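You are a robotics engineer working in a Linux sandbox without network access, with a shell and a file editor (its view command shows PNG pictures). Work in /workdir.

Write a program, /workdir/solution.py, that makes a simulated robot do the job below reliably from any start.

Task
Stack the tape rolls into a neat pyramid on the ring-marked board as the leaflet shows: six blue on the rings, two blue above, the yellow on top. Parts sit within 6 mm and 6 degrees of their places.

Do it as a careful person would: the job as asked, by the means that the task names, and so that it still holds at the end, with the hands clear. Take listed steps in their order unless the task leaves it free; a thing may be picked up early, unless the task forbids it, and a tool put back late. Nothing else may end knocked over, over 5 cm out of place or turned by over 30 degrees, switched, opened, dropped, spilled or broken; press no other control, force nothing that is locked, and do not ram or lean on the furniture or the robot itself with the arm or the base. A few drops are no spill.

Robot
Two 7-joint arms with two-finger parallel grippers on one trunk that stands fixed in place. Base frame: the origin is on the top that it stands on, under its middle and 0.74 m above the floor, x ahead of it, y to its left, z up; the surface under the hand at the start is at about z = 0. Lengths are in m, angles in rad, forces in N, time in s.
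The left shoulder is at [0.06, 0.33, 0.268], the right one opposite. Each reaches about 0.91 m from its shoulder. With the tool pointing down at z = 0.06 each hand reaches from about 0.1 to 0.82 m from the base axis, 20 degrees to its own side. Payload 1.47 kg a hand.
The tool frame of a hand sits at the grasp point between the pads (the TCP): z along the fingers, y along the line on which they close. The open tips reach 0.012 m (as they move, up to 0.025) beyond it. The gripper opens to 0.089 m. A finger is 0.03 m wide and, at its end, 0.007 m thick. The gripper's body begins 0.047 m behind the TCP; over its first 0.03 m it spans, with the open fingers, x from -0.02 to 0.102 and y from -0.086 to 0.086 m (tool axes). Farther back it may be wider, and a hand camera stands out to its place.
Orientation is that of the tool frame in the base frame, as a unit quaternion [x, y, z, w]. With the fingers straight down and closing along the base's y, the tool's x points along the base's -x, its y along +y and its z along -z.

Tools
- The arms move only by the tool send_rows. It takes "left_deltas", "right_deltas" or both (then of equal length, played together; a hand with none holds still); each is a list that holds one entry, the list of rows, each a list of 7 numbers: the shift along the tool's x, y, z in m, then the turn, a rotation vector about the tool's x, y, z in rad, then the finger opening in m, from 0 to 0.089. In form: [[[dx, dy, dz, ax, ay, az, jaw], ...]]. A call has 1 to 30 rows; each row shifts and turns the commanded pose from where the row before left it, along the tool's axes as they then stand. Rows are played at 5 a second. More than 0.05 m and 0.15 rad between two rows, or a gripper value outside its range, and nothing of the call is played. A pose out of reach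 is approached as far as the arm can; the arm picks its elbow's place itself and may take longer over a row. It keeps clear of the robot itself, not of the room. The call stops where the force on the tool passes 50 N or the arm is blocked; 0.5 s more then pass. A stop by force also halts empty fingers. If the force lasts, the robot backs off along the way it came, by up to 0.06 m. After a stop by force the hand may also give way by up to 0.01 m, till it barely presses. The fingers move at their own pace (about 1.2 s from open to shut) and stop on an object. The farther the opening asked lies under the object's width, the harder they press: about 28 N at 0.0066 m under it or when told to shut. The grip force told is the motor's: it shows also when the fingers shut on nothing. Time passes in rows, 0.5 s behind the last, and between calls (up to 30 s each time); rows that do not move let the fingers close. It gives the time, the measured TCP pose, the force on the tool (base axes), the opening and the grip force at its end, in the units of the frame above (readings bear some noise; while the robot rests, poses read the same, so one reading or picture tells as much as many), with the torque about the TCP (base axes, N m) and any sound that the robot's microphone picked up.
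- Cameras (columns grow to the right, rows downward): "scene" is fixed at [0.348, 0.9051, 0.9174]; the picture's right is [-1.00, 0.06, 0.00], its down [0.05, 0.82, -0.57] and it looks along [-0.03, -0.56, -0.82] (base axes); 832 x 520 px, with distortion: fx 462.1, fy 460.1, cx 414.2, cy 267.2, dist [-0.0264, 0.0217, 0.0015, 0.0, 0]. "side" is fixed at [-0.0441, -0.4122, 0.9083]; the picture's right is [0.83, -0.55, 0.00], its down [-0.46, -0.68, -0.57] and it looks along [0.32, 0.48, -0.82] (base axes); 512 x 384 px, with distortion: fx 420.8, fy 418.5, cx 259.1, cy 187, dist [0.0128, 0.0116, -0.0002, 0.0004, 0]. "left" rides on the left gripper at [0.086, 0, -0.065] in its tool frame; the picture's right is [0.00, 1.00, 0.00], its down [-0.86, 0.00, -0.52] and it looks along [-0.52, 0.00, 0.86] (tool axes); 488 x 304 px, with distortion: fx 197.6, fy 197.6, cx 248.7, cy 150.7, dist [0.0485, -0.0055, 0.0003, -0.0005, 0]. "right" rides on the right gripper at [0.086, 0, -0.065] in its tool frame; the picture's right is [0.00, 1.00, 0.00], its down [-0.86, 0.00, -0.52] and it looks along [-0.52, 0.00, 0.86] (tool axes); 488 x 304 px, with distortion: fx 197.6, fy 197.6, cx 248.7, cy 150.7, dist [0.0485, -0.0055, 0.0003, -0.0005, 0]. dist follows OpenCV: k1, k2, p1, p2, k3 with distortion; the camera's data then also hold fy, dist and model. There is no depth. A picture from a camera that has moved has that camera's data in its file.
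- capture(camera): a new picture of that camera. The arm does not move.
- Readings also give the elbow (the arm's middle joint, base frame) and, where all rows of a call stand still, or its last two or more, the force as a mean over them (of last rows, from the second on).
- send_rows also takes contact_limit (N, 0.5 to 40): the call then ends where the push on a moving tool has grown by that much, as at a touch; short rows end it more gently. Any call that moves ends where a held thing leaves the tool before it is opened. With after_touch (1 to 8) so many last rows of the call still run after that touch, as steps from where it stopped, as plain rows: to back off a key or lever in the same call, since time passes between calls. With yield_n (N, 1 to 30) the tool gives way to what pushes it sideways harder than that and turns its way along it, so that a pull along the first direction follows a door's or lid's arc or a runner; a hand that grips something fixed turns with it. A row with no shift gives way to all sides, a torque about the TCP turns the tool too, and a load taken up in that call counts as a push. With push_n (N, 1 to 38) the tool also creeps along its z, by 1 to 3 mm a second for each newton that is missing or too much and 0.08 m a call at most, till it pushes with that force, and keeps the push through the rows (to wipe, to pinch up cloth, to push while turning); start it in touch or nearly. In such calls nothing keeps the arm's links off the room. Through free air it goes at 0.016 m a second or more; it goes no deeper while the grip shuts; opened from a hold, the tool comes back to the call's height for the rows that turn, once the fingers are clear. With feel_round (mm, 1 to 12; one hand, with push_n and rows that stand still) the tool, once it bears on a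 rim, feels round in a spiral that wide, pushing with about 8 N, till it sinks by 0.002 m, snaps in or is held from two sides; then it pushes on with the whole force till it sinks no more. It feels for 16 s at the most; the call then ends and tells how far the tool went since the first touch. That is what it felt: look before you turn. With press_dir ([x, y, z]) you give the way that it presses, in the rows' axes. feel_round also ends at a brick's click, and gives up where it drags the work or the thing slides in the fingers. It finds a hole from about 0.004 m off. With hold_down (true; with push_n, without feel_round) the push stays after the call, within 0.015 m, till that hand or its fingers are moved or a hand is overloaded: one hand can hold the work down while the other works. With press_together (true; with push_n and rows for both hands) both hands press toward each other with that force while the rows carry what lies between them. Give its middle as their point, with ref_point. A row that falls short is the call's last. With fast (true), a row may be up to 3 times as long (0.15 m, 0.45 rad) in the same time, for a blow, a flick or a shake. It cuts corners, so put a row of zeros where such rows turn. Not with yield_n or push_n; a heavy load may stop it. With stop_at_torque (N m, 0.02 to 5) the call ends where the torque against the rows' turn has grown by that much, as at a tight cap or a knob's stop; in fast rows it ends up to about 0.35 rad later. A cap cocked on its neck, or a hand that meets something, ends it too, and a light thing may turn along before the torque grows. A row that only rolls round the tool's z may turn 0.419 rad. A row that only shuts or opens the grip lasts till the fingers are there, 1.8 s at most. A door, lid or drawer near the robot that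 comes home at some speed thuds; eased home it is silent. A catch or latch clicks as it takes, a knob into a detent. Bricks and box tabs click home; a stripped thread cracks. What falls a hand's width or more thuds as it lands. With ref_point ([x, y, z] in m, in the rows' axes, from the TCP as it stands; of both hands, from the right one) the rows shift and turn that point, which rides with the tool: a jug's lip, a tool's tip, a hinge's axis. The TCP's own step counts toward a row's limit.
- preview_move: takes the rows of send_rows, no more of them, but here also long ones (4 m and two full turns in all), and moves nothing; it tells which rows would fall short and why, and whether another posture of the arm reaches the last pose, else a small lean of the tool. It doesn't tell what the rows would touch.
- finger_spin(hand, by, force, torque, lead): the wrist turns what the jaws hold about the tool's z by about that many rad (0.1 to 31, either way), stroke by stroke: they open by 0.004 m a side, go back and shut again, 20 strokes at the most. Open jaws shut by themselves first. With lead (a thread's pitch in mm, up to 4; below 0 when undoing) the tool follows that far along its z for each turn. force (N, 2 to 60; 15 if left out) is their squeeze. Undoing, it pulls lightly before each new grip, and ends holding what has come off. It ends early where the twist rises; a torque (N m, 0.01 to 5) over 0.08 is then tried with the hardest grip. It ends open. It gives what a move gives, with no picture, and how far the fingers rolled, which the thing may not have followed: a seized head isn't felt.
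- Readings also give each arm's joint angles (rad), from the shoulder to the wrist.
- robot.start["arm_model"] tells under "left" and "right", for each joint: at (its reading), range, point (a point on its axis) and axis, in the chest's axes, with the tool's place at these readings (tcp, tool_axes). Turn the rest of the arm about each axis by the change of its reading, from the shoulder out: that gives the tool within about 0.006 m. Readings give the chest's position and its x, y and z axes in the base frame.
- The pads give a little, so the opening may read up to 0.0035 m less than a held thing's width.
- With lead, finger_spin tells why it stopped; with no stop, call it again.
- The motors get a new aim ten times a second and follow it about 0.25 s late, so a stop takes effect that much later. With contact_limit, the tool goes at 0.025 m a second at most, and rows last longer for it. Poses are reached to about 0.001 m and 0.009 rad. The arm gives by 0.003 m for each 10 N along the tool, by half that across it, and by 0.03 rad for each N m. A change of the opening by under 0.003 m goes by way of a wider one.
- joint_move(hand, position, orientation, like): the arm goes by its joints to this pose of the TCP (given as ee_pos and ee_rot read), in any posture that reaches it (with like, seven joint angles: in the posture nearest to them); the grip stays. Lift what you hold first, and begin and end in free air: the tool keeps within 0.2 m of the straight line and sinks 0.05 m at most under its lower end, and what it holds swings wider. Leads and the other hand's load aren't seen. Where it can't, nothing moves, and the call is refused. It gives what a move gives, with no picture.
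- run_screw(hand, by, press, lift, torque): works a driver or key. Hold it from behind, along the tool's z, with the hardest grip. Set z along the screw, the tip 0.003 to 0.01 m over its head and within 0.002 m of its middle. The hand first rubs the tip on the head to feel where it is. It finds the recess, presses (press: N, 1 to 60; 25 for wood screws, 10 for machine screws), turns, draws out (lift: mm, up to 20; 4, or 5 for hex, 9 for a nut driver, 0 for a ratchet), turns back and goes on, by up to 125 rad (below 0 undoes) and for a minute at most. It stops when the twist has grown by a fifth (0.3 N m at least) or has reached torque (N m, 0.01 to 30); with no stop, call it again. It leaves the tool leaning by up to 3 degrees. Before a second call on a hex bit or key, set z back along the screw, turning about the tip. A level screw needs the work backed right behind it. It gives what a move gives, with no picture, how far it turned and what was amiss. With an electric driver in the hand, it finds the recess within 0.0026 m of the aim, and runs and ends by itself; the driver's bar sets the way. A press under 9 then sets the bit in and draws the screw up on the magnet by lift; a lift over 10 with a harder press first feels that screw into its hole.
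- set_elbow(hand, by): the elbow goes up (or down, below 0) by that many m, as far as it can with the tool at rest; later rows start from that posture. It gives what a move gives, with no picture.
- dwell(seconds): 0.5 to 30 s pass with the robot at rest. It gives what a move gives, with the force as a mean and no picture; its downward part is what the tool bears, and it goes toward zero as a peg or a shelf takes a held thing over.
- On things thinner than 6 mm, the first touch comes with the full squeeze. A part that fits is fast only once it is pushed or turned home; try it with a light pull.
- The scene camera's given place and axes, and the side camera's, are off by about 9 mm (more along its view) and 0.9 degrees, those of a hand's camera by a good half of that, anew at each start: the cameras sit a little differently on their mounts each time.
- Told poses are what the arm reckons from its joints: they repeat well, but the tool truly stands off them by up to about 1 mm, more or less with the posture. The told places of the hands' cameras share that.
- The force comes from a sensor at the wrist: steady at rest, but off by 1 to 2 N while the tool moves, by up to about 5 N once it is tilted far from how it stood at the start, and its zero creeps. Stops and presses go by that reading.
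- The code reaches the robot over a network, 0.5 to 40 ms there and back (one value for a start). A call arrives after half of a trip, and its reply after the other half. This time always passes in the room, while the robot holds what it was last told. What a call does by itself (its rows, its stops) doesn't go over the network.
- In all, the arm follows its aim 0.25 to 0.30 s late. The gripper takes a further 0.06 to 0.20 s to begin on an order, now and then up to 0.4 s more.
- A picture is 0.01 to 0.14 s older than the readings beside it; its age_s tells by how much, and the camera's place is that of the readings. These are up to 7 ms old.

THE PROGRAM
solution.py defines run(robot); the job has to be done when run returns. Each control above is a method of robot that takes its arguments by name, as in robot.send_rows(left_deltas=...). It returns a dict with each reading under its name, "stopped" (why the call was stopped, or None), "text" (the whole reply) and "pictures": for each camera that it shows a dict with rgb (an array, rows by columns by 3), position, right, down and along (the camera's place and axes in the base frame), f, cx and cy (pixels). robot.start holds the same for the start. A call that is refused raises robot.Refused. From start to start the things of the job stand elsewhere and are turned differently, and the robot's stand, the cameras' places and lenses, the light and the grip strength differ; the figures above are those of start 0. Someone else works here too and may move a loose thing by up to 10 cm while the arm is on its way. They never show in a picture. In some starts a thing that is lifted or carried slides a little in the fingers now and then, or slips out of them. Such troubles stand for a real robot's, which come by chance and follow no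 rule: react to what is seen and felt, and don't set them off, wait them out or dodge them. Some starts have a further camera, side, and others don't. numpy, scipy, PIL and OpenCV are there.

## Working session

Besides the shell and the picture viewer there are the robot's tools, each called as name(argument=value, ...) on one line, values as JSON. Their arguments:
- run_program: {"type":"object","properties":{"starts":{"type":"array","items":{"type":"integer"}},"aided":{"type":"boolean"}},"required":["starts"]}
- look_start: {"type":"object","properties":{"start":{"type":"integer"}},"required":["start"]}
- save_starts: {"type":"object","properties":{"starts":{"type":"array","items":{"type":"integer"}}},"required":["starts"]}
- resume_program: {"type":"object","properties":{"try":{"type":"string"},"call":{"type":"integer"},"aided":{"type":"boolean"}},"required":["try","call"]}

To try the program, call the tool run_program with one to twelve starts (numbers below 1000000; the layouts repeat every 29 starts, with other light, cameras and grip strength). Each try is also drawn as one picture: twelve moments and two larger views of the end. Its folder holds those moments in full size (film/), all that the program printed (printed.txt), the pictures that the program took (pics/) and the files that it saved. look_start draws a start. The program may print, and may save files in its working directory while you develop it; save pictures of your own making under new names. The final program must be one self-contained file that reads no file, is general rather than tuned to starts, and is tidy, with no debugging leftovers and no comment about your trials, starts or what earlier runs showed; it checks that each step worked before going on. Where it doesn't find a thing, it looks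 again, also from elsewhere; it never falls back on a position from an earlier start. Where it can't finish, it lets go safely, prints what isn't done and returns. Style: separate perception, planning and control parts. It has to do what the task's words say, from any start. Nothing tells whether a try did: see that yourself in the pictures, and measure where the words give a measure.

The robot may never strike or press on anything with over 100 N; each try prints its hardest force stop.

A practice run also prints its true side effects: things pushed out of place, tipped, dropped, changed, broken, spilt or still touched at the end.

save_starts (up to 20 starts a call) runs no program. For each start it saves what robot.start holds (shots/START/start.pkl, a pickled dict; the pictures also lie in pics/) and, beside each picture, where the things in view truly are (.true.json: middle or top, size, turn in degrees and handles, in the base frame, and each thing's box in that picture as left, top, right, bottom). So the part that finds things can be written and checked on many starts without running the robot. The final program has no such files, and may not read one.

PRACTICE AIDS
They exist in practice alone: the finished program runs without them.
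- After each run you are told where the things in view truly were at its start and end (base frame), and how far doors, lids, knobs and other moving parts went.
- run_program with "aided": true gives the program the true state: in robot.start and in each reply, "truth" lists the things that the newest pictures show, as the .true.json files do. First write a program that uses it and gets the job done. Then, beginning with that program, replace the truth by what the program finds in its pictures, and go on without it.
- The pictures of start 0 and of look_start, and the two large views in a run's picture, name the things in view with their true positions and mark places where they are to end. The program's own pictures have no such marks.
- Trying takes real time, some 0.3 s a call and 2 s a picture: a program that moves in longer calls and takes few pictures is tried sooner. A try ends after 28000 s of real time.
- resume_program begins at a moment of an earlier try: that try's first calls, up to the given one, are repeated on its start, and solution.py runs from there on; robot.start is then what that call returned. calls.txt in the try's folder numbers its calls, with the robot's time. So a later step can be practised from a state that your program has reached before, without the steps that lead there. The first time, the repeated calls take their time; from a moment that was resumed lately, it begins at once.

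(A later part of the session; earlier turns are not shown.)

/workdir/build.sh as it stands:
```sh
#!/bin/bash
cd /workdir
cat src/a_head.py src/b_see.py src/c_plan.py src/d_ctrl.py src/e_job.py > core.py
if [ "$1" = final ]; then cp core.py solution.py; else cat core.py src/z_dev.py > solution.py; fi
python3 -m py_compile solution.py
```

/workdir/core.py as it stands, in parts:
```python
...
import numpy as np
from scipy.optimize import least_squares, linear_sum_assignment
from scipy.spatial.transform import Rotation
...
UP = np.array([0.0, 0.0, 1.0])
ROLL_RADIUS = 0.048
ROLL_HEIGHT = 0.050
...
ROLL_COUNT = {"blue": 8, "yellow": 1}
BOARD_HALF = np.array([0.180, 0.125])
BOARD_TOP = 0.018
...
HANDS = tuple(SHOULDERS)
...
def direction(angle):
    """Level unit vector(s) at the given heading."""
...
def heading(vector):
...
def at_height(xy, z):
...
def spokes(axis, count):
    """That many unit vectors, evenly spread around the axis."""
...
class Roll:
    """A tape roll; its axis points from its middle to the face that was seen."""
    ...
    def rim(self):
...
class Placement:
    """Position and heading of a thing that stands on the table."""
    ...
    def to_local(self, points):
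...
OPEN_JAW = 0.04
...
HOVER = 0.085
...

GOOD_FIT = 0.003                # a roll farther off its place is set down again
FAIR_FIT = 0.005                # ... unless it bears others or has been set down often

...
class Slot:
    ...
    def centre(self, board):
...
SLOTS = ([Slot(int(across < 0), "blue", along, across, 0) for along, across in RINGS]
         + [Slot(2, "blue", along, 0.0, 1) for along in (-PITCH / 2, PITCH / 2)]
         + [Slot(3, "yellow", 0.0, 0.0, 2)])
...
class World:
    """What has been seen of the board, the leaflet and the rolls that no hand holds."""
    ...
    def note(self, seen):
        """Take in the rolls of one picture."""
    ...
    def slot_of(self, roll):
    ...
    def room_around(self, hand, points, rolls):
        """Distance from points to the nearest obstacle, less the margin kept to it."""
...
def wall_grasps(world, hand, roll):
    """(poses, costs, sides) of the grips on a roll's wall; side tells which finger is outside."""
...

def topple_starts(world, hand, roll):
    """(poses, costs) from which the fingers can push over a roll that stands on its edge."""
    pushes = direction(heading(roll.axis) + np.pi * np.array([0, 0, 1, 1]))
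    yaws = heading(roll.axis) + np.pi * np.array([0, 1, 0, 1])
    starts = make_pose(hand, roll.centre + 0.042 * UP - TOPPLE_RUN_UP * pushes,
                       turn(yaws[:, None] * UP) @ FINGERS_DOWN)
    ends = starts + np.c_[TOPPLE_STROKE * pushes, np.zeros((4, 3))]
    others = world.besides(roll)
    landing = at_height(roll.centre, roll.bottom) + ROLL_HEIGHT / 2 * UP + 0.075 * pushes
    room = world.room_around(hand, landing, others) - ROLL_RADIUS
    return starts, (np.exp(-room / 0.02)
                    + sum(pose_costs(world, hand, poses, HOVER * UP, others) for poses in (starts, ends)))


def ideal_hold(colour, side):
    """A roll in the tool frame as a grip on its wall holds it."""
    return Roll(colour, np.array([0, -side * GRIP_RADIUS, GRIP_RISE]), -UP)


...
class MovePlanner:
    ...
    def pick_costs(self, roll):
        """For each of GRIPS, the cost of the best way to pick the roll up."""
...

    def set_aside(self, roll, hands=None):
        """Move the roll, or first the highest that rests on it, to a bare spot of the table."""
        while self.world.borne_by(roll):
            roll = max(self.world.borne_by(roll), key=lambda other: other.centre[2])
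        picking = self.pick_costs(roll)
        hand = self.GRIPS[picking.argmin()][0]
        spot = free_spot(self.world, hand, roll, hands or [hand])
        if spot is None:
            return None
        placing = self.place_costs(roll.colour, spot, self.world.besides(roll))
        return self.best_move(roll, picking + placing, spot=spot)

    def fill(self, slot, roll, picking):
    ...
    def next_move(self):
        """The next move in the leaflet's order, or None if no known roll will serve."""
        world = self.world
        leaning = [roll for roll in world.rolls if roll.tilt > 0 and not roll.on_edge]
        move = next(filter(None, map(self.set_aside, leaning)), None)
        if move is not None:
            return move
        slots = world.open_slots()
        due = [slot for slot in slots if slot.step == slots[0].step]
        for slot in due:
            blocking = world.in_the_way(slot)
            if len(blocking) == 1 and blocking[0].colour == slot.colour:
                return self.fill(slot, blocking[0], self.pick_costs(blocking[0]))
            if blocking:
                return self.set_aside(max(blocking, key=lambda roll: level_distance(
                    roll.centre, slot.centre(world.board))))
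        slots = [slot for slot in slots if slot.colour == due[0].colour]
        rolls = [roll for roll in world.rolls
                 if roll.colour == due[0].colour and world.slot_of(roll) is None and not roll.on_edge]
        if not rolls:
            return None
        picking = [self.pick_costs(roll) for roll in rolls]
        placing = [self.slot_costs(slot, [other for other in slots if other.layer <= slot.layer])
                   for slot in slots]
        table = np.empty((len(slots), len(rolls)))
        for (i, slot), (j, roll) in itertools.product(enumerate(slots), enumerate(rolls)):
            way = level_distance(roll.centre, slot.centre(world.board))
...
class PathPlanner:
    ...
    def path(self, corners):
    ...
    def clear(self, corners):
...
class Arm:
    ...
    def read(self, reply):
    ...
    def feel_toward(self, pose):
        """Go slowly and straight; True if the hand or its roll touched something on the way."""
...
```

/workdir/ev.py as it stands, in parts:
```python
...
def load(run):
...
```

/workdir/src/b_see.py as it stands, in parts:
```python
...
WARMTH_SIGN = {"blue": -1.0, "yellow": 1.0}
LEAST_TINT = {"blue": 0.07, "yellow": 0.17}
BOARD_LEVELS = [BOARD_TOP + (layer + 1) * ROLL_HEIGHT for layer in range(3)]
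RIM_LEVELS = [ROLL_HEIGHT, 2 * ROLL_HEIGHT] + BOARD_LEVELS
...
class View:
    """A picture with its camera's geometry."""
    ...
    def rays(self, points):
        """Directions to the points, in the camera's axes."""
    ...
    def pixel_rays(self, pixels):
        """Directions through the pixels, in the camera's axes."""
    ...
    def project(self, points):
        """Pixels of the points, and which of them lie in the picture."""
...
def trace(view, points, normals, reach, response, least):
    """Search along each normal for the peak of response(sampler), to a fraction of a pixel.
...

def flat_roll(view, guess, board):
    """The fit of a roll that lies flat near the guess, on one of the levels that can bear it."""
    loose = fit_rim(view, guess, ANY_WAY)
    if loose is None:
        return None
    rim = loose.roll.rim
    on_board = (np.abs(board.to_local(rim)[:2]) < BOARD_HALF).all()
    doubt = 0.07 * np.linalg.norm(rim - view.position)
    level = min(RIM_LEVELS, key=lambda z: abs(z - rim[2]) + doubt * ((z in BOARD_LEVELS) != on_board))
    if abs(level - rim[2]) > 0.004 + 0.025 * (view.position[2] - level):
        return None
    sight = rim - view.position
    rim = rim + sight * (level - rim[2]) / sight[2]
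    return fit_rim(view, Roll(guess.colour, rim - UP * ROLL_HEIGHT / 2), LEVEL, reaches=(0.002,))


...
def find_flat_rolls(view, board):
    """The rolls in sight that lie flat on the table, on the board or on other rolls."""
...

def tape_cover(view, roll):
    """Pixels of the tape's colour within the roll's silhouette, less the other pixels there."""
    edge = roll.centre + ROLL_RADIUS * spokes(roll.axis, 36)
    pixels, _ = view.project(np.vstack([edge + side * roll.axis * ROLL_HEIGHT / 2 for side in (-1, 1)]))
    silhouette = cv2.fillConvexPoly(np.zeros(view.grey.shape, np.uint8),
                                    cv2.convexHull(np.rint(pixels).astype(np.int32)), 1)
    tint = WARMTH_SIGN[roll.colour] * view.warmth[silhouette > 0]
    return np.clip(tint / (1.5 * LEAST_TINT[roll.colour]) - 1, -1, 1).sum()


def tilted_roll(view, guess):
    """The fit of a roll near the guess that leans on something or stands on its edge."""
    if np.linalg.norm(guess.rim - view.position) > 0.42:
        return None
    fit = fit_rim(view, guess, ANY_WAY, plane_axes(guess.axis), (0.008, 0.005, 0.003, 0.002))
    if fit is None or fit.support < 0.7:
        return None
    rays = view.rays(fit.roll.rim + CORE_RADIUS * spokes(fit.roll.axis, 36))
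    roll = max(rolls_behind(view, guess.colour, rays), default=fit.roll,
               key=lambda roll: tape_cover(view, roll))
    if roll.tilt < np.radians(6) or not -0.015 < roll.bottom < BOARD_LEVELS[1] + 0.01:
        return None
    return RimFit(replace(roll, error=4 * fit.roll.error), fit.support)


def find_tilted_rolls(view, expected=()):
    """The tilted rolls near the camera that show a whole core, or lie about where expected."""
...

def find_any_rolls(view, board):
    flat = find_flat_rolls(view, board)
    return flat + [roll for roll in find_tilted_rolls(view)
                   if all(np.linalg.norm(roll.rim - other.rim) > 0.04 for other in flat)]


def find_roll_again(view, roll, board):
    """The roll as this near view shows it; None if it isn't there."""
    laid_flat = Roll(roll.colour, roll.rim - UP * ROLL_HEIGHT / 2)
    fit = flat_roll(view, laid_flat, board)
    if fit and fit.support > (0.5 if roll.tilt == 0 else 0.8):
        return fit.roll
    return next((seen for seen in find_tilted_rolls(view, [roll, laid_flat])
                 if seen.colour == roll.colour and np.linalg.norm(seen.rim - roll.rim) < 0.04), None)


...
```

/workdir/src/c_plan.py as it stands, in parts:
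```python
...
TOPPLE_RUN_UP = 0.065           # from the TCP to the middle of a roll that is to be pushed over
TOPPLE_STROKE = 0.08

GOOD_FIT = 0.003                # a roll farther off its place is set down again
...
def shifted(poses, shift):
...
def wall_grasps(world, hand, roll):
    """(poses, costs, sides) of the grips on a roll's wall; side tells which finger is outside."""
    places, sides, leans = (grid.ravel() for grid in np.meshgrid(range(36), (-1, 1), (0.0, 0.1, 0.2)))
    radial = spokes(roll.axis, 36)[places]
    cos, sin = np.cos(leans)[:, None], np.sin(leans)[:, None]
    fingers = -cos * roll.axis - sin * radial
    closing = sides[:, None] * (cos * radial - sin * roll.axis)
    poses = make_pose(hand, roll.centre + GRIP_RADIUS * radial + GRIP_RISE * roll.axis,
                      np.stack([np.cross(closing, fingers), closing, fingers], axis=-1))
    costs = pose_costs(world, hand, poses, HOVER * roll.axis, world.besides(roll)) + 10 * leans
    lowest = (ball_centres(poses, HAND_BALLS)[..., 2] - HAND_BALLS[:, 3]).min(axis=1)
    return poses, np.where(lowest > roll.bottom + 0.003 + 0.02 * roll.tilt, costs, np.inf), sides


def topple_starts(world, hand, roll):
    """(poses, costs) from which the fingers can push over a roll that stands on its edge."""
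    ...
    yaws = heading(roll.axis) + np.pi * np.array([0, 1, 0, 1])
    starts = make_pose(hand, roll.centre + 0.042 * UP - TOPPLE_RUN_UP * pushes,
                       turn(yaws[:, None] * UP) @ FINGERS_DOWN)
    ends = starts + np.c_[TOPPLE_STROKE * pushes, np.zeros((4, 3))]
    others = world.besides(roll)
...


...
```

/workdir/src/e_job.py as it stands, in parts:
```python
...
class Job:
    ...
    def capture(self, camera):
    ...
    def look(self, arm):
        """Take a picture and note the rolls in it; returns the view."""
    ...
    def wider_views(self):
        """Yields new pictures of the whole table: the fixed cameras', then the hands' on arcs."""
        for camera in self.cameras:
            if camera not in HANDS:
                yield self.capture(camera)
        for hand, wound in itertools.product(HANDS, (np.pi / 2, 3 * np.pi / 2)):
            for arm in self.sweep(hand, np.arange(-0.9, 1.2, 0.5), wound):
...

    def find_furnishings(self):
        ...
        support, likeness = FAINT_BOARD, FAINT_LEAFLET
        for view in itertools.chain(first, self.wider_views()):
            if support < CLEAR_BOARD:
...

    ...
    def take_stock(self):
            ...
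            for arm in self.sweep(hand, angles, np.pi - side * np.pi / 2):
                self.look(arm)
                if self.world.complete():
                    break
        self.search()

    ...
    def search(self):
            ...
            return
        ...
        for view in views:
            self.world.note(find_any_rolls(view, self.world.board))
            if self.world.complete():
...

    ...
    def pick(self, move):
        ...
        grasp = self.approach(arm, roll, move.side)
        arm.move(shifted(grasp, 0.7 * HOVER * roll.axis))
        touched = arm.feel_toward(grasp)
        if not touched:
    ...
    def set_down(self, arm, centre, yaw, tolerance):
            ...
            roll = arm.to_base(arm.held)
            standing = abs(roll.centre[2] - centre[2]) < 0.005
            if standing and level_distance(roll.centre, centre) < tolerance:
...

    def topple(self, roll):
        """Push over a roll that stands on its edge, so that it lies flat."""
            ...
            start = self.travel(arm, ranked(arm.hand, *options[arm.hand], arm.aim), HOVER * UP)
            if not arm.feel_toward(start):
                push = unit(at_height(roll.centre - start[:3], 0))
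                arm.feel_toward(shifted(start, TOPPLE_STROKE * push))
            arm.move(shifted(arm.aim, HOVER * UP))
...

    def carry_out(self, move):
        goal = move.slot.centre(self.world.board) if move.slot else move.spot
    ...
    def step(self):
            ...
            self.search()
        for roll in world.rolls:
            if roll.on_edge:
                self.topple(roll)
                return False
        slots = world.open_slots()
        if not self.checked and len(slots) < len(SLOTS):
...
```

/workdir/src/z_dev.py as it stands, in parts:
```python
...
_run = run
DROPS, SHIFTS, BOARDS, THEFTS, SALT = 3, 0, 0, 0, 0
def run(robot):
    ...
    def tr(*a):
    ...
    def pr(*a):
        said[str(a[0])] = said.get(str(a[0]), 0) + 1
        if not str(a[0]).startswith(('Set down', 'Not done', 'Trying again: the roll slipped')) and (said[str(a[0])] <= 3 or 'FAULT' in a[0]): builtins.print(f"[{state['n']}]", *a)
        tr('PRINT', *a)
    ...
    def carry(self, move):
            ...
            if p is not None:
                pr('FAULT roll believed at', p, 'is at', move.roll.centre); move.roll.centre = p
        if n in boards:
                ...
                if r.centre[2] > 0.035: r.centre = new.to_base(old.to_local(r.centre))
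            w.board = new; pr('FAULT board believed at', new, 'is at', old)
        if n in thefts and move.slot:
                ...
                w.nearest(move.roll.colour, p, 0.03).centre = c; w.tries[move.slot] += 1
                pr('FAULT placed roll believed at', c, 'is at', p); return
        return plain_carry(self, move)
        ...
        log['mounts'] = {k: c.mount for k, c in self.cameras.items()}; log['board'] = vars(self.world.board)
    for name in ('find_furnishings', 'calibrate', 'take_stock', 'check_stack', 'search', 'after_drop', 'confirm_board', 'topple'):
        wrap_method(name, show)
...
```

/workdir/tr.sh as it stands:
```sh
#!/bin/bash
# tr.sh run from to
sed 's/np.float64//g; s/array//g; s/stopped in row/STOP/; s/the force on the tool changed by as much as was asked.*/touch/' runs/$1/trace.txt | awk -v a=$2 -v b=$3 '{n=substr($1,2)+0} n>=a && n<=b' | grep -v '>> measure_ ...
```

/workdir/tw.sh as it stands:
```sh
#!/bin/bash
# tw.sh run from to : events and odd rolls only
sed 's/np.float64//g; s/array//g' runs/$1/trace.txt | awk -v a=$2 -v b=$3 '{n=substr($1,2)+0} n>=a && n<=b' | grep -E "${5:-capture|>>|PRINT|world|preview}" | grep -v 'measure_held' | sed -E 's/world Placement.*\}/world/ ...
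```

View /workdir/view/a.png

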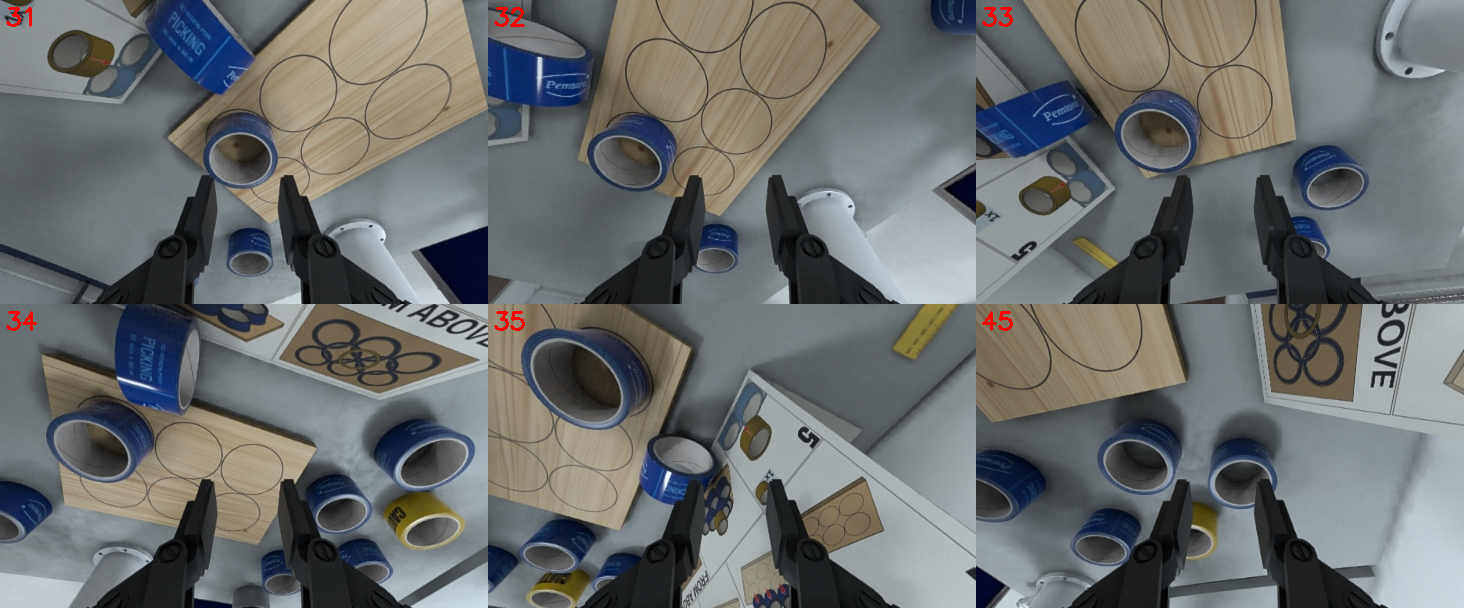

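```bash
cd /workdir && python3 - <<'E'
s=open('src/a_head.py').read()
s=s.replace("from scipy.optimize import least_squares, linear_sum_assignment","from scipy.optimize import least_squares, linear_sum_assignment, minimize")
open('src/a_head.py','w').write(s)

s=open('src/b_see.py').read()
a=s.index('def tape_cover'); b=s.index('def tilted_roll')
s=s[:a]+'''def silhouette(view, roll):
    """The polygon of pixels that the roll fills."""
    edge = roll.centre + ROLL_RADIUS * spokes(roll.axis, 36)
    pixels, _ = view.project(np.vstack([edge + side * roll.axis * ROLL_HEIGHT / 2 for side in (-1, 1)]))
    return cv2.convexHull(pixels.astype(np.float32))


def covered(view, rolls):
    """Which pixels these rolls fill."""
    mask = np.zeros(view.grey.shape, np.uint8)
    for roll in rolls:
        cv2.fillConvexPoly(mask, np.rint(silhouette(view, roll)).astype(np.int32), 1)
    return mask > 0


def tape_cover(view, roll):
    """Pixels of the tape's colour within the roll's silhouette, less the other pixels there."""
    tint = WARMTH_SIGN[roll.colour] * view.warmth[covered(view, [roll])]
    return np.clip(tint / (1.5 * LEAST_TINT[roll.colour]) - 1, -1, 1).sum()


'''+s[b:]
a=s.index('def find_any_rolls'); b=s.index('def find_roll_again')
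s=s[:a]+'''def standing_roll(view, colour, patch, board):
    """(overlap, roll) for the roll on its edge whose silhouette best matches this convex patch."""
    sight = view.axes @ view.pixel_rays(patch.mean(axis=0))[0]
    middle = view.position + sight * (ROLL_RADIUS - view.position[2]) / sight[2]
    height = ROLL_RADIUS + BOARD_TOP * on_board(board, middle)

    def placed(values):
        return Roll(colour, at_height(middle[:2] + 0.1 * values[:2], height), direction(values[2]), 0.01)

    def mismatch(values):
        outline = silhouette(view, placed(values))
        shared = cv2.intersectConvexConvex(outline, patch)[0]
        return -shared / (cv2.contourArea(outline) + cv2.contourArea(patch) - shared)

    simplex = 0.2 * np.vstack([np.zeros(3), np.eye(3)])
    best = min((minimize(mismatch, np.zeros(3), method="Nelder-Mead", tol=0.01,
                         options={"initial_simplex": simplex + [0, 0, yaw]})
                for yaw in np.arange(4) * np.pi / 4), key=lambda solved: solved.fun)
    return -best.fun, placed(best.x)


def find_standing_rolls(view, board, explained):
    """Rolls on their edge near the camera, from the tape that the explained rolls leave over."""
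    rolls = []
    for colour in ROLL_COUNT:
        tape = (WARMTH_SIGN[colour] * view.warmth > 2.5 * LEAST_TINT[colour]) & ~covered(view, explained)
        tape = cv2.morphologyEx(tape.astype(np.uint8), cv2.MORPH_OPEN, np.ones((3, 3)))
        for contour in cv2.findContours(tape, cv2.RETR_EXTERNAL, cv2.CHAIN_APPROX_SIMPLE)[0]:
            patch = cv2.convexHull(contour).astype(np.float32)
            if cv2.contourArea(patch) > 1500:
                overlap, roll = standing_roll(view, colour, patch, board)
                if overlap > 0.85 and np.linalg.norm(roll.centre - view.position) < 0.42:
                    rolls.append(roll)
    return rolls


def find_any_rolls(view, board, known):
    """The flat, leaning and standing rolls in sight; the known ones help to tell the last kind."""
    rolls = find_flat_rolls(view, board)
    rolls += [roll for roll in find_tilted_rolls(view)
              if all(np.linalg.norm(roll.rim - other.rim) > 0.04 for other in rolls)]
    ahead = [roll for roll in known if view.rays(roll.centre)[2] > 0.5]
    return rolls + find_standing_rolls(view, board, rolls + ahead)


'''+s[b:]
s=s.replace('''    on_board = (np.abs(board.to_local(rim)[:2]) < BOARD_HALF).all()
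    doubt = 0.07 * np.linalg.norm(rim - view.position)
    level = min(RIM_LEVELS, key=lambda z: abs(z - rim[2]) + doubt * ((z in BOARD_LEVELS) != on_board))
''','''    doubt = 0.07 * np.linalg.norm(rim - view.position)
    level = min(RIM_LEVELS,
                key=lambda z: abs(z - rim[2]) + doubt * ((z in BOARD_LEVELS) != on_board(board, rim)))
''')
s=s.replace('''def flat_roll(view, guess, board):''','''def on_board(board, point):
    return (np.abs(board.to_local(point)[:2]) < BOARD_HALF).all()


def flat_roll(view, guess, board):''')
open('src/b_see.py','w').write(s)

s=open('src/e_job.py').read()
s=s.replace('''        """Yields new pictures of the whole table: the fixed cameras', then the hands' on arcs."""
        for camera in self.cameras:
            if camera not in HANDS:
                yield self.capture(camera)
''','''        """Yields pictures of the whole table, which the hands take on arcs over it."""
''')
s=s.replace("self.world.note(find_any_rolls(view, self.world.board))","self.world.note(find_any_rolls(view, self.world.board, self.world.rolls))")
s=s.replace('''        for view in itertools.chain(first, self.wider_views()):''','''        again = (self.capture(name) for name in pictures if name not in HANDS)
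        for view in itertools.chain(first, again, self.wider_views()):''')
open('src/e_job.py','w').write(s)
E
./build.sh; sed -n '/^def flat_roll/,/^def distinct/p' src/b_see.py; cat > ev13.py <<'E'
# standing-roll fits in logged pictures; known = true flat rolls
from ev import *
import core,os,time
np.set_printoptions(precision=3)
old=core.standing_roll; got=[]
def spy(*a):
    r=old(*a); got.append(r); return r
core.standing_roll=spy
for run in sys.argv[1:]:
    run=os.path.basename(run); D,cams=load(run); L=D['calls']; board=Placement(**D['board']); t0=time.time(); worst=[]
    for k,(c,cam,p,t) in enumerate(L):
        if cam not in HANDS or not t: continue
        v=View(p,cams[cam])
        if v.position[2]<0.24: continue
        R=[x for x in t if x['name']=='tape roll']
        known=[Roll('blue',np.array(x['centre'])) for x in R if x['tilt']<5]
        known=[r for r in known if v.rays(r.centre)[2]>0.5]
        got.clear(); find_standing_rolls(v,board,known)
        S=[x for x in R if x['tilt']>60]
        for o,r in got:
            e=min([np.linalg.norm(r.centre-x['centre']) for x in S]+[9])
            if e<0.06: print(run,k,'true',round(o,2),'err',round(e*1e3),'axis',round(np.degrees(heading(r.axis))%180),'dist',np.linalg.norm(r.centre-v.position).round(2))
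            elif np.linalg.norm(r.centre-v.position)<0.42: worst.append((round(o,2),k,r.colour[0]))
    print(run,'false',sorted(worst)[::-1][:4],round(time.time()-t0))
E
python3 ev13.py runs/018_start{4,2,3} runs/016_start2001 runs/011_start{109,210}
```

```text
def flat_roll(view, guess, board):
    """The fit of a roll that lies flat near the guess, on one of the levels that can bear it."""
    loose = fit_rim(view, guess, ANY_WAY)
    if loose is None:
        return None
    rim = loose.roll.rim
    doubt = 0.07 * np.linalg.norm(rim - view.position)
    level = min(RIM_LEVELS,
                key=lambda z: abs(z - rim[2]) + doubt * ((z in BOARD_LEVELS) != on_board(board, rim)))
    if abs(level - rim[2]) > 0.004 + 0.025 * (view.position[2] - level):
        return None
    sight = rim - view.position
    rim = rim + sight * (level - rim[2]) / sight[2]
    return fit_rim(view, Roll(guess.colour, rim - UP * ROLL_HEIGHT / 2), LEVEL, reaches=(0.002,))


def distinct(fits):
018_start4 31 true 0.82 err 3 axis 102 dist 0.23
018_start4 32 true 0.7 err 18 axis 125 dist 0.3
018_start4 33 true 0.92 err 5 axis 88 dist 0.33
018_start4 34 true 0.79 err 4 axis 96 dist 0.25
018_start4 35 true 0.65 err 7 axis 148 dist 0.29
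018_start4 46 true 0.8 err 6 axis 78 dist 0.5
018_start4 55 true 0.47 err 19 axis 174 dist 0.45
018_start4 false [(np.float64(0.82), 21, 'b')] 1
018_start2 false [(np.float64(0.65), 41, 'b')] 1
018_start3 false [] 1
016_start2001 false [] 1
011_start109 false [] 1
011_start210 false [] 1
```

```bash
cd /workdir && python3 - <<'E'
s=open('src/b_see.py').read()
s=s.replace("if overlap > 0.85 and","if overlap > 0.8 and")
open('src/b_see.py','w').write(s)
s=open('src/e_job.py').read()
s=s.replace('''            if not arm.feel_toward(start):
                push''','''            self.look(arm)
            if roll in self.world.rolls and not arm.feel_toward(start):
                push''')
open('src/e_job.py','w').write(s)
E
./build.sh
```

```text
(no output)
```

run_program(starts=[4], aided=true)

```text
start 4: the program ran to its end; ended at 589 s after 342 calls; force stops 0; side effects: none; picture: runs/019_start4/film.png
truly, at the start (base frame, m): ring-marked board middle [0.355, 0.25, 0.009], turned -90.0 degrees; tape roll middle [0.193, 0.512, 0.025], turned -91.0 degrees; tape roll middle [0.166, -0.014, 0.025], turned 35.0 degrees; tape roll middle [0.252, 0.669, 0.025], turned -34.0 degrees; tape roll middle [0.263, -0.16, 0.025], turned 78.0 degrees; tape roll middle [0.464, 0.511, 0.025], turned 120.0 degrees; tape roll middle [0.394, -0.011, 0.025], turned 20.0 degrees; tape roll middle [0.516, 0.744, 0.025], turned -134.0 degrees; tape roll middle [0.68, -0.074, 0.025], turned 125.0 degrees; tape roll middle [0.411, -0.176, 0.025], turned -54.0 degrees; leaflet middle [0.655, 0.237, 0.133], turned -87.0 degrees
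truly, at the end (base frame, m): ring-marked board middle [0.355, 0.25, 0.009], turned -90.0 degrees; tape roll middle [0.356, 0.301, 0.093], turned -150.0 degrees; tape roll middle [0.355, 0.2, 0.093], turned 32.0 degrees; tape roll middle [0.304, 0.351, 0.043], turned -156.0 degrees; tape roll middle [0.407, 0.148, 0.043], turned 159.0 degrees; tape roll middle [0.405, 0.25, 0.043], turned 30.0 degrees; tape roll middle [0.304, 0.25, 0.043], turned 141.0 degrees; tape roll middle [0.405, 0.353, 0.043], turned -176.0 degrees; tape roll middle [0.305, 0.149, 0.043], turned 97.0 degrees; tape roll middle [0.355, 0.25, 0.143], turned -19.0 degrees; clamp disc middle [0.37, -0.74, 0.007], turned -90.0 degrees; filter wheel middle [0.37, -0.875, 0.009], turned -65.0 degrees
[75] FAULT drop at [0.379, 0.0547, 0.1211] 0.0 None
[136] FAULT drop at [0.3989, 0.2983, 0.148] 0.0 None
[169] Trying again: the left arm has no clear way.
[340] The pyramid stands.
```

```bash
cd /workdir && cat > tl.py <<'E'
import pickle,sys
D=pickle.load(open(f'/workdir/runs/{sys.argv[1]}/log.pkl','rb'))
last=None
for k,c in enumerate(D['calls']):
    T=[(x['centre'],x['yaw'],x['tilt']) for x in c[3] if x['name']=='tape roll' and x['tilt']>5]
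    if T and T!=last: print(k,c[0],T); last=T
E
python3 tl.py 019_start4; ./tw.sh 019_start4 134 215 | head -50
```

```text
21 81 [([0.418, 0.036, 0.052], 130.0, 50)]
34 142 [([0.455, 0.259, 0.066], 26.0, 90)]
36 151 [([0.475, 0.209, 0.065], 22.0, 90)]
38 160 [([0.524, 0.17, 0.047], 42.0, 90)]
40 169 [([0.544, 0.137, 0.053], 55.0, 123)]
46 191 [([0.48, 0.53, 0.096], 61.0, 180)]
47 194 [([0.481, 0.53, 0.025], 62.0, 180)]
50 207 [([0.405, 0.25, 0.114], 30.0, 180)]
51 210 [([0.406, 0.25, 0.043], 30.0, 180)]
52 213 [([0.405, 0.25, 0.043], 30.0, 180)]
[136 231.5] PRINT FAULT drop at [0.3989, 0.2983, 0.148] 0.0 None
[137 235.9] PRINT Trying again: the roll slipped out of the fingers.
[137 235.9] >> after_drop
[139 239.9] world [........]
[139 239.9] >> search
[142 242.3] capture left 34
[142 242.3] world [........('b', ([0.4536, 0.2602, 0.066 ]), 90)]
[142 242.3] >> topple
[145 245.4] capture left 35
[148 255.6] world [........]
[148 255.6] >> search
[151 257.6] capture left 36
[151 257.6] world [........('b', ([0.4729, 0.2088, 0.066 ]), 90)]
[151 257.6] >> topple
[154 260.8] capture left 37
[157 270.9] world [........]
[157 270.9] >> search
[160 272.7] capture left 38
[160 272.7] world [........('b', ([0.5243, 0.1703, 0.048 ]), 90)]
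[160 272.7] >> topple
[163 275.8] capture left 39
[166 285.8] world [........]
[166 285.8] >> search
[169 287.5] capture left 40
[169 287.5] world [........('b', ([0.5514, 0.1271, 0.048 ]), 90)]
[169 287.5] >> topple
[169 287.5] PRINT Trying again: the left arm has no clear way.
[169 287.5] >> search
[172 290.3] capture left 41
[175 293.9] capture left 42
[178 298.4] capture left 43
[178 298.4] world [........('b', ([0.5447, 0.136 , 0.0532]), 57)]
[178 298.4] >> check_stack
[181 301.9] capture left 44
[181 301.9] world [........('b', ([0.5447, 0.136 , 0.0532]), 57)]
[181 301.9] >> carry_out 'blue', centre=([0.5447, 0.136 , 0.0532]), axis=([-0.4927,  0.6839,  0.5381]) 'left', side=1, slot=None, spot=([0.48 , 0.53 , 0.025]))
[184 306.8] capture left 45
[191 321.9] capture left 46
[194 327.5] capture left 47
[197 330.8] capture left 48
[197 330.8] >> carry_out 'blue', centre=([0.4813, 0.5301, 0.025 ]), axis=([0., 0., 1.]) 'left', side=1, slot=Slot(step=0, colour='blue', along=(0.0), across=(0.051), layer=0), spot=None)
[200 333.2] capture left 49
[207 345.7] capture left 50
[210 351.2] capture left 51
[213 354.5] capture left 52
[213 354.5] PRINT Set down: blue roll, back row, at +0.000 m along the board, 0.3 mm off.
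[213 354.5] >> carry_out 'blue', centre=([ 0.2627, -0.1593,  0.025 ]), axis=([0., 0., 1.]) 'left', side=1, slot=Slot(step=0, colour='blue', along=(0.102), across=(0.051), layer=0), spot=None
```

```bash
cd /workdir && python3 - <<'E'
s=open('src/c_plan.py').read()
s=s.replace('''TOPPLE_STROKE = 0.08
''','''TOPPLE_STROKE = 0.085
TOPPLE_RISE = 0.055             # a rising push tips the roll, where a level one would shove it
''')
s=s.replace("roll.centre + 0.042 * UP - TOPPLE_RUN_UP * pushes","roll.centre + 0.018 * UP - TOPPLE_RUN_UP * pushes")
s=s.replace("ends = starts + np.c_[TOPPLE_STROKE * pushes, np.zeros((4, 3))]","ends = starts + np.c_[TOPPLE_STROKE * pushes + TOPPLE_RISE * UP, np.zeros((4, 3))]")
open('src/c_plan.py','w').write(s)
s=open('src/e_job.py').read()
s=s.replace("arm.feel_toward(shifted(start, TOPPLE_STROKE * push))","arm.feel_toward(shifted(start, TOPPLE_STROKE * push + TOPPLE_RISE * UP))")
open('src/e_job.py','w').write(s)
E
./build.sh
```

```text
(no output)
```

run_program(starts=[4], aided=true)

```text
start 4: the program ran to its end; ended at 606 s after 346 calls; force stops 0; side effects: none; picture: runs/020_start4/film.png
truly, at the start (base frame, m): ring-marked board middle [0.355, 0.25, 0.009], turned -90.0 degrees; tape roll middle [0.193, 0.512, 0.025], turned -91.0 degrees; tape roll middle [0.166, -0.014, 0.025], turned 35.0 degrees; tape roll middle [0.252, 0.669, 0.025], turned -34.0 degrees; tape roll middle [0.263, -0.16, 0.025], turned 78.0 degrees; tape roll middle [0.464, 0.511, 0.025], turned 120.0 degrees; tape roll middle [0.394, -0.011, 0.025], turned 20.0 degrees; tape roll middle [0.516, 0.744, 0.025], turned -134.0 degrees; tape roll middle [0.68, -0.074, 0.025], turned 125.0 degrees; tape roll middle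 [0.411, -0.176, 0.025], turned -54.0 degrees; leaflet middle [0.655, 0.237, 0.133], turned -87.0 degrees
truly, at the end (base frame, m): ring-marked board middle [0.355, 0.25, 0.009], turned -90.0 degrees; tape roll middle [0.356, 0.301, 0.093], turned -152.0 degrees; tape roll middle [0.356, 0.199, 0.093], turned 34.0 degrees; tape roll middle [0.304, 0.352, 0.043], turned -157.0 degrees; tape roll middle [0.406, 0.148, 0.043], turned 115.0 degrees; tape roll middle [0.406, 0.25, 0.043], turned 80.0 degrees; tape roll middle [0.304, 0.25, 0.043], turned 138.0 degrees; tape roll middle [0.405, 0.352, 0.043], turned -169.0 degrees; tape roll middle [0.305, 0.148, 0.043], turned -82.0 degrees; tape roll middle [0.354, 0.25, 0.143], turned -20.0 degrees; clamp disc middle [0.37, -0.74, 0.007], turned -90.0 degrees; filter wheel middle [0.37, -0.875, 0.009], turned -65.0 degrees
[75] FAULT drop at [0.3798, 0.0552, 0.123] 0.0 None
[125] FAULT drop at [0.3994, 0.2984, 0.1478] 0.0 None
[344] The pyramid stands.
```

```bash
cd /workdir && python3 tl.py 020_start4; ./tw.sh 020_start4 70 200 170 '>>|PRINT|world|preview' | head -40; sed -i 's/^DROPS, SHIFTS, BOARDS, THEFTS, SALT = .*/DROPS, SHIFTS, BOARDS, THEFTS, SALT = 0, 3, 2, 1, 0/' src/z_dev.py; ./build.sh
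```

```text
21 81 [([0.428, 0.043, 0.062], 141.0, 27)]
31 131 [([0.475, 0.259, 0.065], 39.0, 92)]
33 140 [([0.447, 0.291, 0.066], 37.0, 90)]
38 158 [([0.427, 0.32, 0.071], 74.0, 59)]
[75 123.2] PRINT FAULT drop at [0.3798, 0.0552, 0.123] 0.0 None
[76 129.2] PRINT Trying again: the roll slipped out of the fingers.
[76 129.2] >> after_drop
[78 133.4] world [........]
[78 133.4] >> search
[81 135.4] world [........('b', ([0.4283, 0.0424, 0.0617]), 27)]
[81 135.4] >> carry_out 'blue', centre=([0.4283, 0.0424, 0.0617]), axis=([0.2409, 0.3904, 0.8886]) 'right', side=1, slot=None, spot=([ 0.52 , -0.07 ,  0.025]))
[97 160.8] >> carry_out 'blue', centre=([0.5157, 0.7443, 0.025 ]), axis=([0., 0., 1.]) 'left', side=1, slot=Slot(step=0, colour='blue', along=(-0.102), across=(0.051), la
[117 196.7] PRINT Set down: blue roll, back row, at -0.102 m along the board, 1.3 mm off.
[117 196.7] >> carry_out 'blue', centre=([0.4648, 0.5116, 0.025 ]), axis=([0., 0., 1.]) 'left', side=1, slot=Slot(step=0, colour='blue', along=(0.0), across=(0.051), laye
[125 208.7] PRINT FAULT drop at [0.3994, 0.2984, 0.1478] 0.0 None
[126 213.0] PRINT Trying again: the roll slipped out of the fingers.
[126 213.0] >> after_drop
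[128 217.1] world [........]
[128 217.1] >> search
[131 219.5] world [........('b', ([0.475 , 0.2584, 0.066 ]), 90)]
[131 219.5] >> topple
[137 234.4] world [........]
[137 234.4] >> search
[149 253.6] world [........('b', ([0.4494, 0.2916, 0.066 ]), 90)]
[149 253.6] >> topple
[155 270.5] world [........]
[155 270.5] >> search
[161 276.7] world [........('b', ([0.4265, 0.319 , 0.0724]), 59)]
[161 276.7] >> carry_out 'blue', centre=([0.4265, 0.319 , 0.0724]), axis=([ 0.5074, -0.6866,  0.5207]) 'left', side=-1, slot=None, spot=([0.42 , 0.53 , 0.025]))
[177 306.6] >> carry_out 'blue', centre=([0.3926, 0.367 , 0.043 ]), axis=([0., 0., 1.]) 'left', side=1, slot=Slot(step=0, colour='blue', along=(-0.102), across=(0.051), l
[193 329.2] PRINT Set down: blue roll, back row, at -0.102 m along the board, 0.6 mm off.
[193 329.2] >> carry_out 'blue', centre=([0.421 , 0.5294, 0.025 ]), axis=([0., 0., 1.]) 'left', side=1, slot=Slot(step=0, colour='blue', along=(0.0), across=(0.051), laye
```

```bash
cd /workdir && ./tr.sh 020_start4 132 137 230 | grep -v world; ./tr.sh 020_start4 151 155 230 | grep -v world; sed -n '132,140p' runs/020_start4/calls.txt | cut -c1-200; cat res.py | head -30
```

```text
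[133 223.2] left 8 [0.5147, 0.2063, 0.1693] 0.04 [-0.4, 0.1, 0.3]   
[134 223.2] capture left 32
[135 227.9] left 9 [0.5136, 0.2066, 0.0834] 0.04 [-0.1, 0.2, 0.0]   
[136 232.5] left 11 [0.4626, 0.2739, 0.1384] 0.04 [-0.4, 0.0, 0.2]   
[137 234.4] left 7 [0.4628, 0.2739, 0.2236] 0.04 [-0.3, -0.2, 0.0]   
[137 234.4] >> search
[151 259.3] left 13 [0.4887, 0.2396, 0.1689] 0.04 [-0.6, 0.4, 0.3]   
[152 259.3] capture left 37
[153 264.0] left 9 [0.488, 0.2393, 0.0844] 0.04 [-1.0, 0.0, 0.0]   
[154 268.6] left 11 [0.4379, 0.3068, 0.1394] 0.04 [-0.3, 0.1, 0.3]   
[155 270.5] left 7 [0.4375, 0.3075, 0.2239] 0.04 [-0.4, 0.5, -0.1]   
[155 270.5] >> search
132 221.1 s preview_move
133 223.2 s send_rows
134 223.2 s capture
135 227.9 s send_rows
136 232.5 s send_rows
137 234.4 s send_rows
138 234.5 s preview_move
139 236.0 s send_rows
140 236.0 s capture
import sys,re,glob
for run in sys.argv[1:]:
    L=open(f'{run}/printed.txt').read().split('\n')
    print(run,[re.sub(r'.*, ([0-9.]+) mm off.',r'\1',l) if 'Set down' in l else l[:110] for l in L if l][:22])
```

```bash
cd /workdir && cat > ev14.py <<'E'
from ev import *
import re
np.set_printoptions(precision=2)
rng=np.random.default_rng(0); res=[]
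for run in ['020_start4','018_start1','018_start2','018_start3','018_start7','018_start8']:
    D,cams=load(run); board=Placement(**D['board'])
    txt=open(f'runs/{run}/trace.txt').read()
    lf=re.findall(r'\) Placement\(x=np.float64\((.*?)\), y=np.float64\((.*?)\), yaw=np.float64\((.*?)\)',txt)[-1]
    rolls=[np.array(x.split(','),float) for x in re.findall(r"'[by]', array\(\[(.*?)\]\)",[l for l in txt.split('\n') if ' world ' in l][3])]
    for trial in range(25):
        w=World(); w.board=board; w.leaflet=Placement(*map(float,lf)); n=rng.integers(0,8)
        w.rolls=[Roll('blue',c) for c in rng.permutation(rolls)[n+1:]]+[Roll('blue',s.centre(board)) for s in SLOTS[:n]]
        while True:
            p=board.middle+rng.uniform(-1,1,3)*[.2,.3,0]; p[2]=.048+BOARD_TOP*on_board(board,p)
            if w.room_around('left',p,w.rolls)>0.04: break
        r=Roll('blue',p,direction(rng.uniform(0,7))); w.rolls.append(r); c=[]
        for s in (1,-1):
            r.axis=-r.axis; c.append([wall_grasps(w,h,r)[1].min() for h in HANDS])
        res.append(np.isfinite(c))
res=np.array(res); print('any',res.any(axis=(1,2)).mean(),'given side',res[:,0].any(1).mean())
E
python3 ev14.py
```

```text
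any 0.0 given side 0.0
```

```bash
cd /workdir && python3 - <<'E'
s=open('src/c_plan.py').read()
s=s.replace('''    places, sides, leans = (grid.ravel() for grid in np.meshgrid(range(36), (-1, 1), (0.0, 0.1, 0.2)))
''','''    leans = np.array([0.0, 0.1, 0.2]) * (1 + roll.tilt)
    places, sides, leans = (grid.ravel() for grid in np.meshgrid(range(36), (-1, 1), leans))
''')
open('src/c_plan.py','w').write(s)
E
./build.sh; python3 ev14.py
```

```text
any 0.84 given side 0.5266666666666666
```

```bash
cd /workdir && python3 - <<'E'
s=open('src/c_plan.py').read()
a=s.index('TOPPLE_RUN_UP'); b=s.index('\nGOOD_FIT')
s=s[:a]+s[b:]
a=s.index('def topple_starts'); b=s.index('def ideal_hold')
s=s[:a]+s[b:]
s=s.replace('''    def set_aside(self, roll, hands=None):''','''    def choose_face(self, roll):
        """Point the axis of a roll on its edge to the face from which it is better gripped."""
        cost = self.pick_costs(roll).min()
        roll.axis = -roll.axis
        if cost < self.pick_costs(roll).min():
            roll.axis = -roll.axis

    def set_aside(self, roll, hands=None):''')
s=s.replace('''        picking = self.pick_costs(roll)
        hand = self.GRIPS''','''        if roll.on_edge:
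            self.choose_face(roll)
        picking = self.pick_costs(roll)
        hand = self.GRIPS''')
s=s.replace('''        leaning = [roll for roll in world.rolls if roll.tilt > 0 and not roll.on_edge]
        move = next(filter(None, map(self.set_aside, leaning)), None)
''','''        tilted = [roll for roll in world.rolls if roll.tilt > 0]
        move = next(filter(None, map(self.set_aside, tilted)), None)
''')
s=s.replace("world.slot_of(roll) is None and not roll.on_edge]","world.slot_of(roll) is None and roll.tilt == 0]")
open('src/c_plan.py','w').write(s)
s=open('src/e_job.py').read()
a=s.index('    def topple'); b=s.index('    def carry_out')
s=s[:a]+s[b:]
s=s.replace('''        for roll in world.rolls:
            if roll.on_edge:
                self.topple(roll)
                return False
''','')
s=s.replace('''        arm.move(shifted(grasp, 0.7 * HOVER * roll.axis))
''','''        arm.jaw = OPEN_JAW + 0.01 * roll.tilt
        arm.move(shifted(grasp, 0.7 * HOVER * roll.axis))
''')
open('src/e_job.py','w').write(s)
s=open('src/z_dev.py').read()
s=s.replace(", 'topple')",")").replace("DROPS, SHIFTS, BOARDS, THEFTS, SALT = 0, 3, 2, 1, 0","DROPS, SHIFTS, BOARDS, THEFTS, SALT = 3, 0, 0, 0, 0")
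open('src/z_dev.py','w').write(s)
E
./build.sh; grep -n -i topple core.py
```

```text
(no output)
```

run_program(starts=[4], aided=true)

```text
start 4: the program ran to its end; ended at 544 s after 312 calls; force stops 0; side effects: none; picture: runs/021_start4/film.png
truly, at the start (base frame, m): ring-marked board middle [0.355, 0.25, 0.009], turned -90.0 degrees; tape roll middle [0.193, 0.512, 0.025], turned -91.0 degrees; tape roll middle [0.166, -0.014, 0.025], turned 35.0 degrees; tape roll middle [0.252, 0.669, 0.025], turned -34.0 degrees; tape roll middle [0.263, -0.16, 0.025], turned 78.0 degrees; tape roll middle [0.464, 0.511, 0.025], turned 120.0 degrees; tape roll middle [0.394, -0.011, 0.025], turned 20.0 degrees; tape roll middle [0.516, 0.744, 0.025], turned -134.0 degrees; tape roll middle [0.68, -0.074, 0.025], turned 125.0 degrees; tape roll middle [0.411, -0.176, 0.025], turned -54.0 degrees; leaflet middle [0.655, 0.237, 0.133], turned -87.0 degrees
truly, at the end (base frame, m): ring-marked board middle [0.355, 0.25, 0.009], turned -90.0 degrees; tape roll middle [0.356, 0.301, 0.093], turned -150.0 degrees; tape roll middle [0.355, 0.199, 0.093], turned 33.0 degrees; tape roll middle [0.304, 0.352, 0.043], turned -156.0 degrees; tape roll middle [0.406, 0.149, 0.043], turned 112.0 degrees; tape roll middle [0.406, 0.25, 0.043], turned 100.0 degrees; tape roll middle [0.305, 0.25, 0.043], turned 145.0 degrees; tape roll middle [0.406, 0.353, 0.043], turned -176.0 degrees; tape roll middle [0.304, 0.149, 0.043], turned 119.0 degrees; tape roll middle [0.355, 0.25, 0.143], turned -19.0 degrees; clamp disc middle [0.37, -0.74, 0.007], turned -90.0 degrees; filter wheel middle [0.37, -0.875, 0.009], turned -65.0 degrees
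[75] FAULT drop at [0.3791, 0.0541, 0.1202] 0.0 None
[134] FAULT drop at [0.3988, 0.298, 0.1473] 0.0 None
[310] The pyramid stands.
```

```bash
cd /workdir && python3 tl.py 021_start4; ./tw.sh 021_start4 120 200 170 '>>|PRINT|world|preview' | head -24
```

```text
21 81 [([0.418, 0.033, 0.052], 145.0, 49)]
34 140 [([0.446, 0.253, 0.066], 29.0, 90)]
37 153 [([0.44, 0.529, 0.094], 138.0, 8)]
38 156 [([0.441, 0.528, 0.032], 138.0, 8)]
39 160 [([0.44, 0.529, 0.031], 138.0, 7)]
40 164 [([0.44, 0.528, 0.031], 138.0, 7)]
[126 217.8] PRINT Set down: blue roll, back row, at -0.102 m along the board, 0.4 mm off.
[126 217.8] >> carry_out 'blue', centre=([0.4647, 0.5115, 0.025 ]), axis=([0., 0., 1.]) 'left', side=1, slot=Slot(step=0, colour='blue', along=(0.0), across=(0.051), laye
[134 230.0] PRINT FAULT drop at [0.3988, 0.298, 0.1473] 0.0 None
[135 234.4] PRINT Trying again: the roll slipped out of the fingers.
[135 234.4] >> after_drop
[137 238.4] world [........]
[137 238.4] >> search
[140 240.8] world [........('b', ([0.4448, 0.2549, 0.066 ]), 90)]
[140 240.8] >> check_stack
[143 244.9] world [........('b', ([0.4448, 0.2549, 0.066 ]), 90)]
[143 244.9] >> carry_out 'blue', centre=([0.4448, 0.2549, 0.066 ]), axis=([ 0.4319, -0.9019,  0.    ]) 'left', side=-1, slot=None, spot=([0.44 , 0.53 , 0.025]))
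[167 282.1] >> carry_out 'blue', centre=([0.4398, 0.5305, 0.025 ]), axis=([0., 0., 1.]) 'left', side=1, slot=Slot(step=0, colour='blue', along=(0.0), across=(0.051), laye
[183 307.0] PRINT Set down: blue roll, back row, at +0.000 m along the board, 0.9 mm off.
[183 307.0] >> carry_out 'blue', centre=([ 0.2646, -0.1593,  0.025 ]), axis=([0., 0., 1.]) 'left', side=1, slot=Slot(step=0, colour='blue', along=(0.102), across=(0.051),
[199 334.6] PRINT Set down: blue roll, back row, at +0.102 m along the board, 1.0 mm off.
[199 334.6] >> carry_out 'blue', centre=([ 0.3887, -0.0258,  0.025 ]), axis=([0., 0., 1.]) 'left', side=1, slot=Slot(step=1, colour='blue', along=(0.0), across=(-0.051), 
```

```bash
cd /workdir && sed -i 's/standing = abs(roll.centre\[2\] - centre\[2\]) < 0.005/standing = abs(roll.centre[2] - centre[2]) < 0.003 + tolerance/' src/e_job.py && sed -i 's/^DROPS, SHIFTS, BOARDS, THEFTS, SALT = .*/DROPS, SHIFTS, BOARDS, THEFTS, SALT = 0, 3, 2, 1, 0/' src/z_dev.py && python3 - <<'E'
s=open('/workdir/src/z_dev.py').read()
s=s.replace("pr('FAULT roll believed at', p, 'is at', move.roll.centre)","tr('FAULT roll believed at', p, 'is at', move.roll.centre)")
s=s.replace("pr('FAULT board believed at', new, 'is at', old)","tr('FAULT board believed at', new, 'is at', old); pr('FAULT board', d[:2].round(3))")
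s=s.replace("pr('FAULT placed roll believed at', c, 'is at', p)","pr('FAULT placed roll off by', (p - c).round(3))")
s=s.replace("'Trying again: the roll slipped')","'Trying again: the roll slipped', 'Trying again: the blue roll isn')")
open('/workdir/src/z_dev.py','w').write(s)
E
./build.sh
```

```text
(no output)
```

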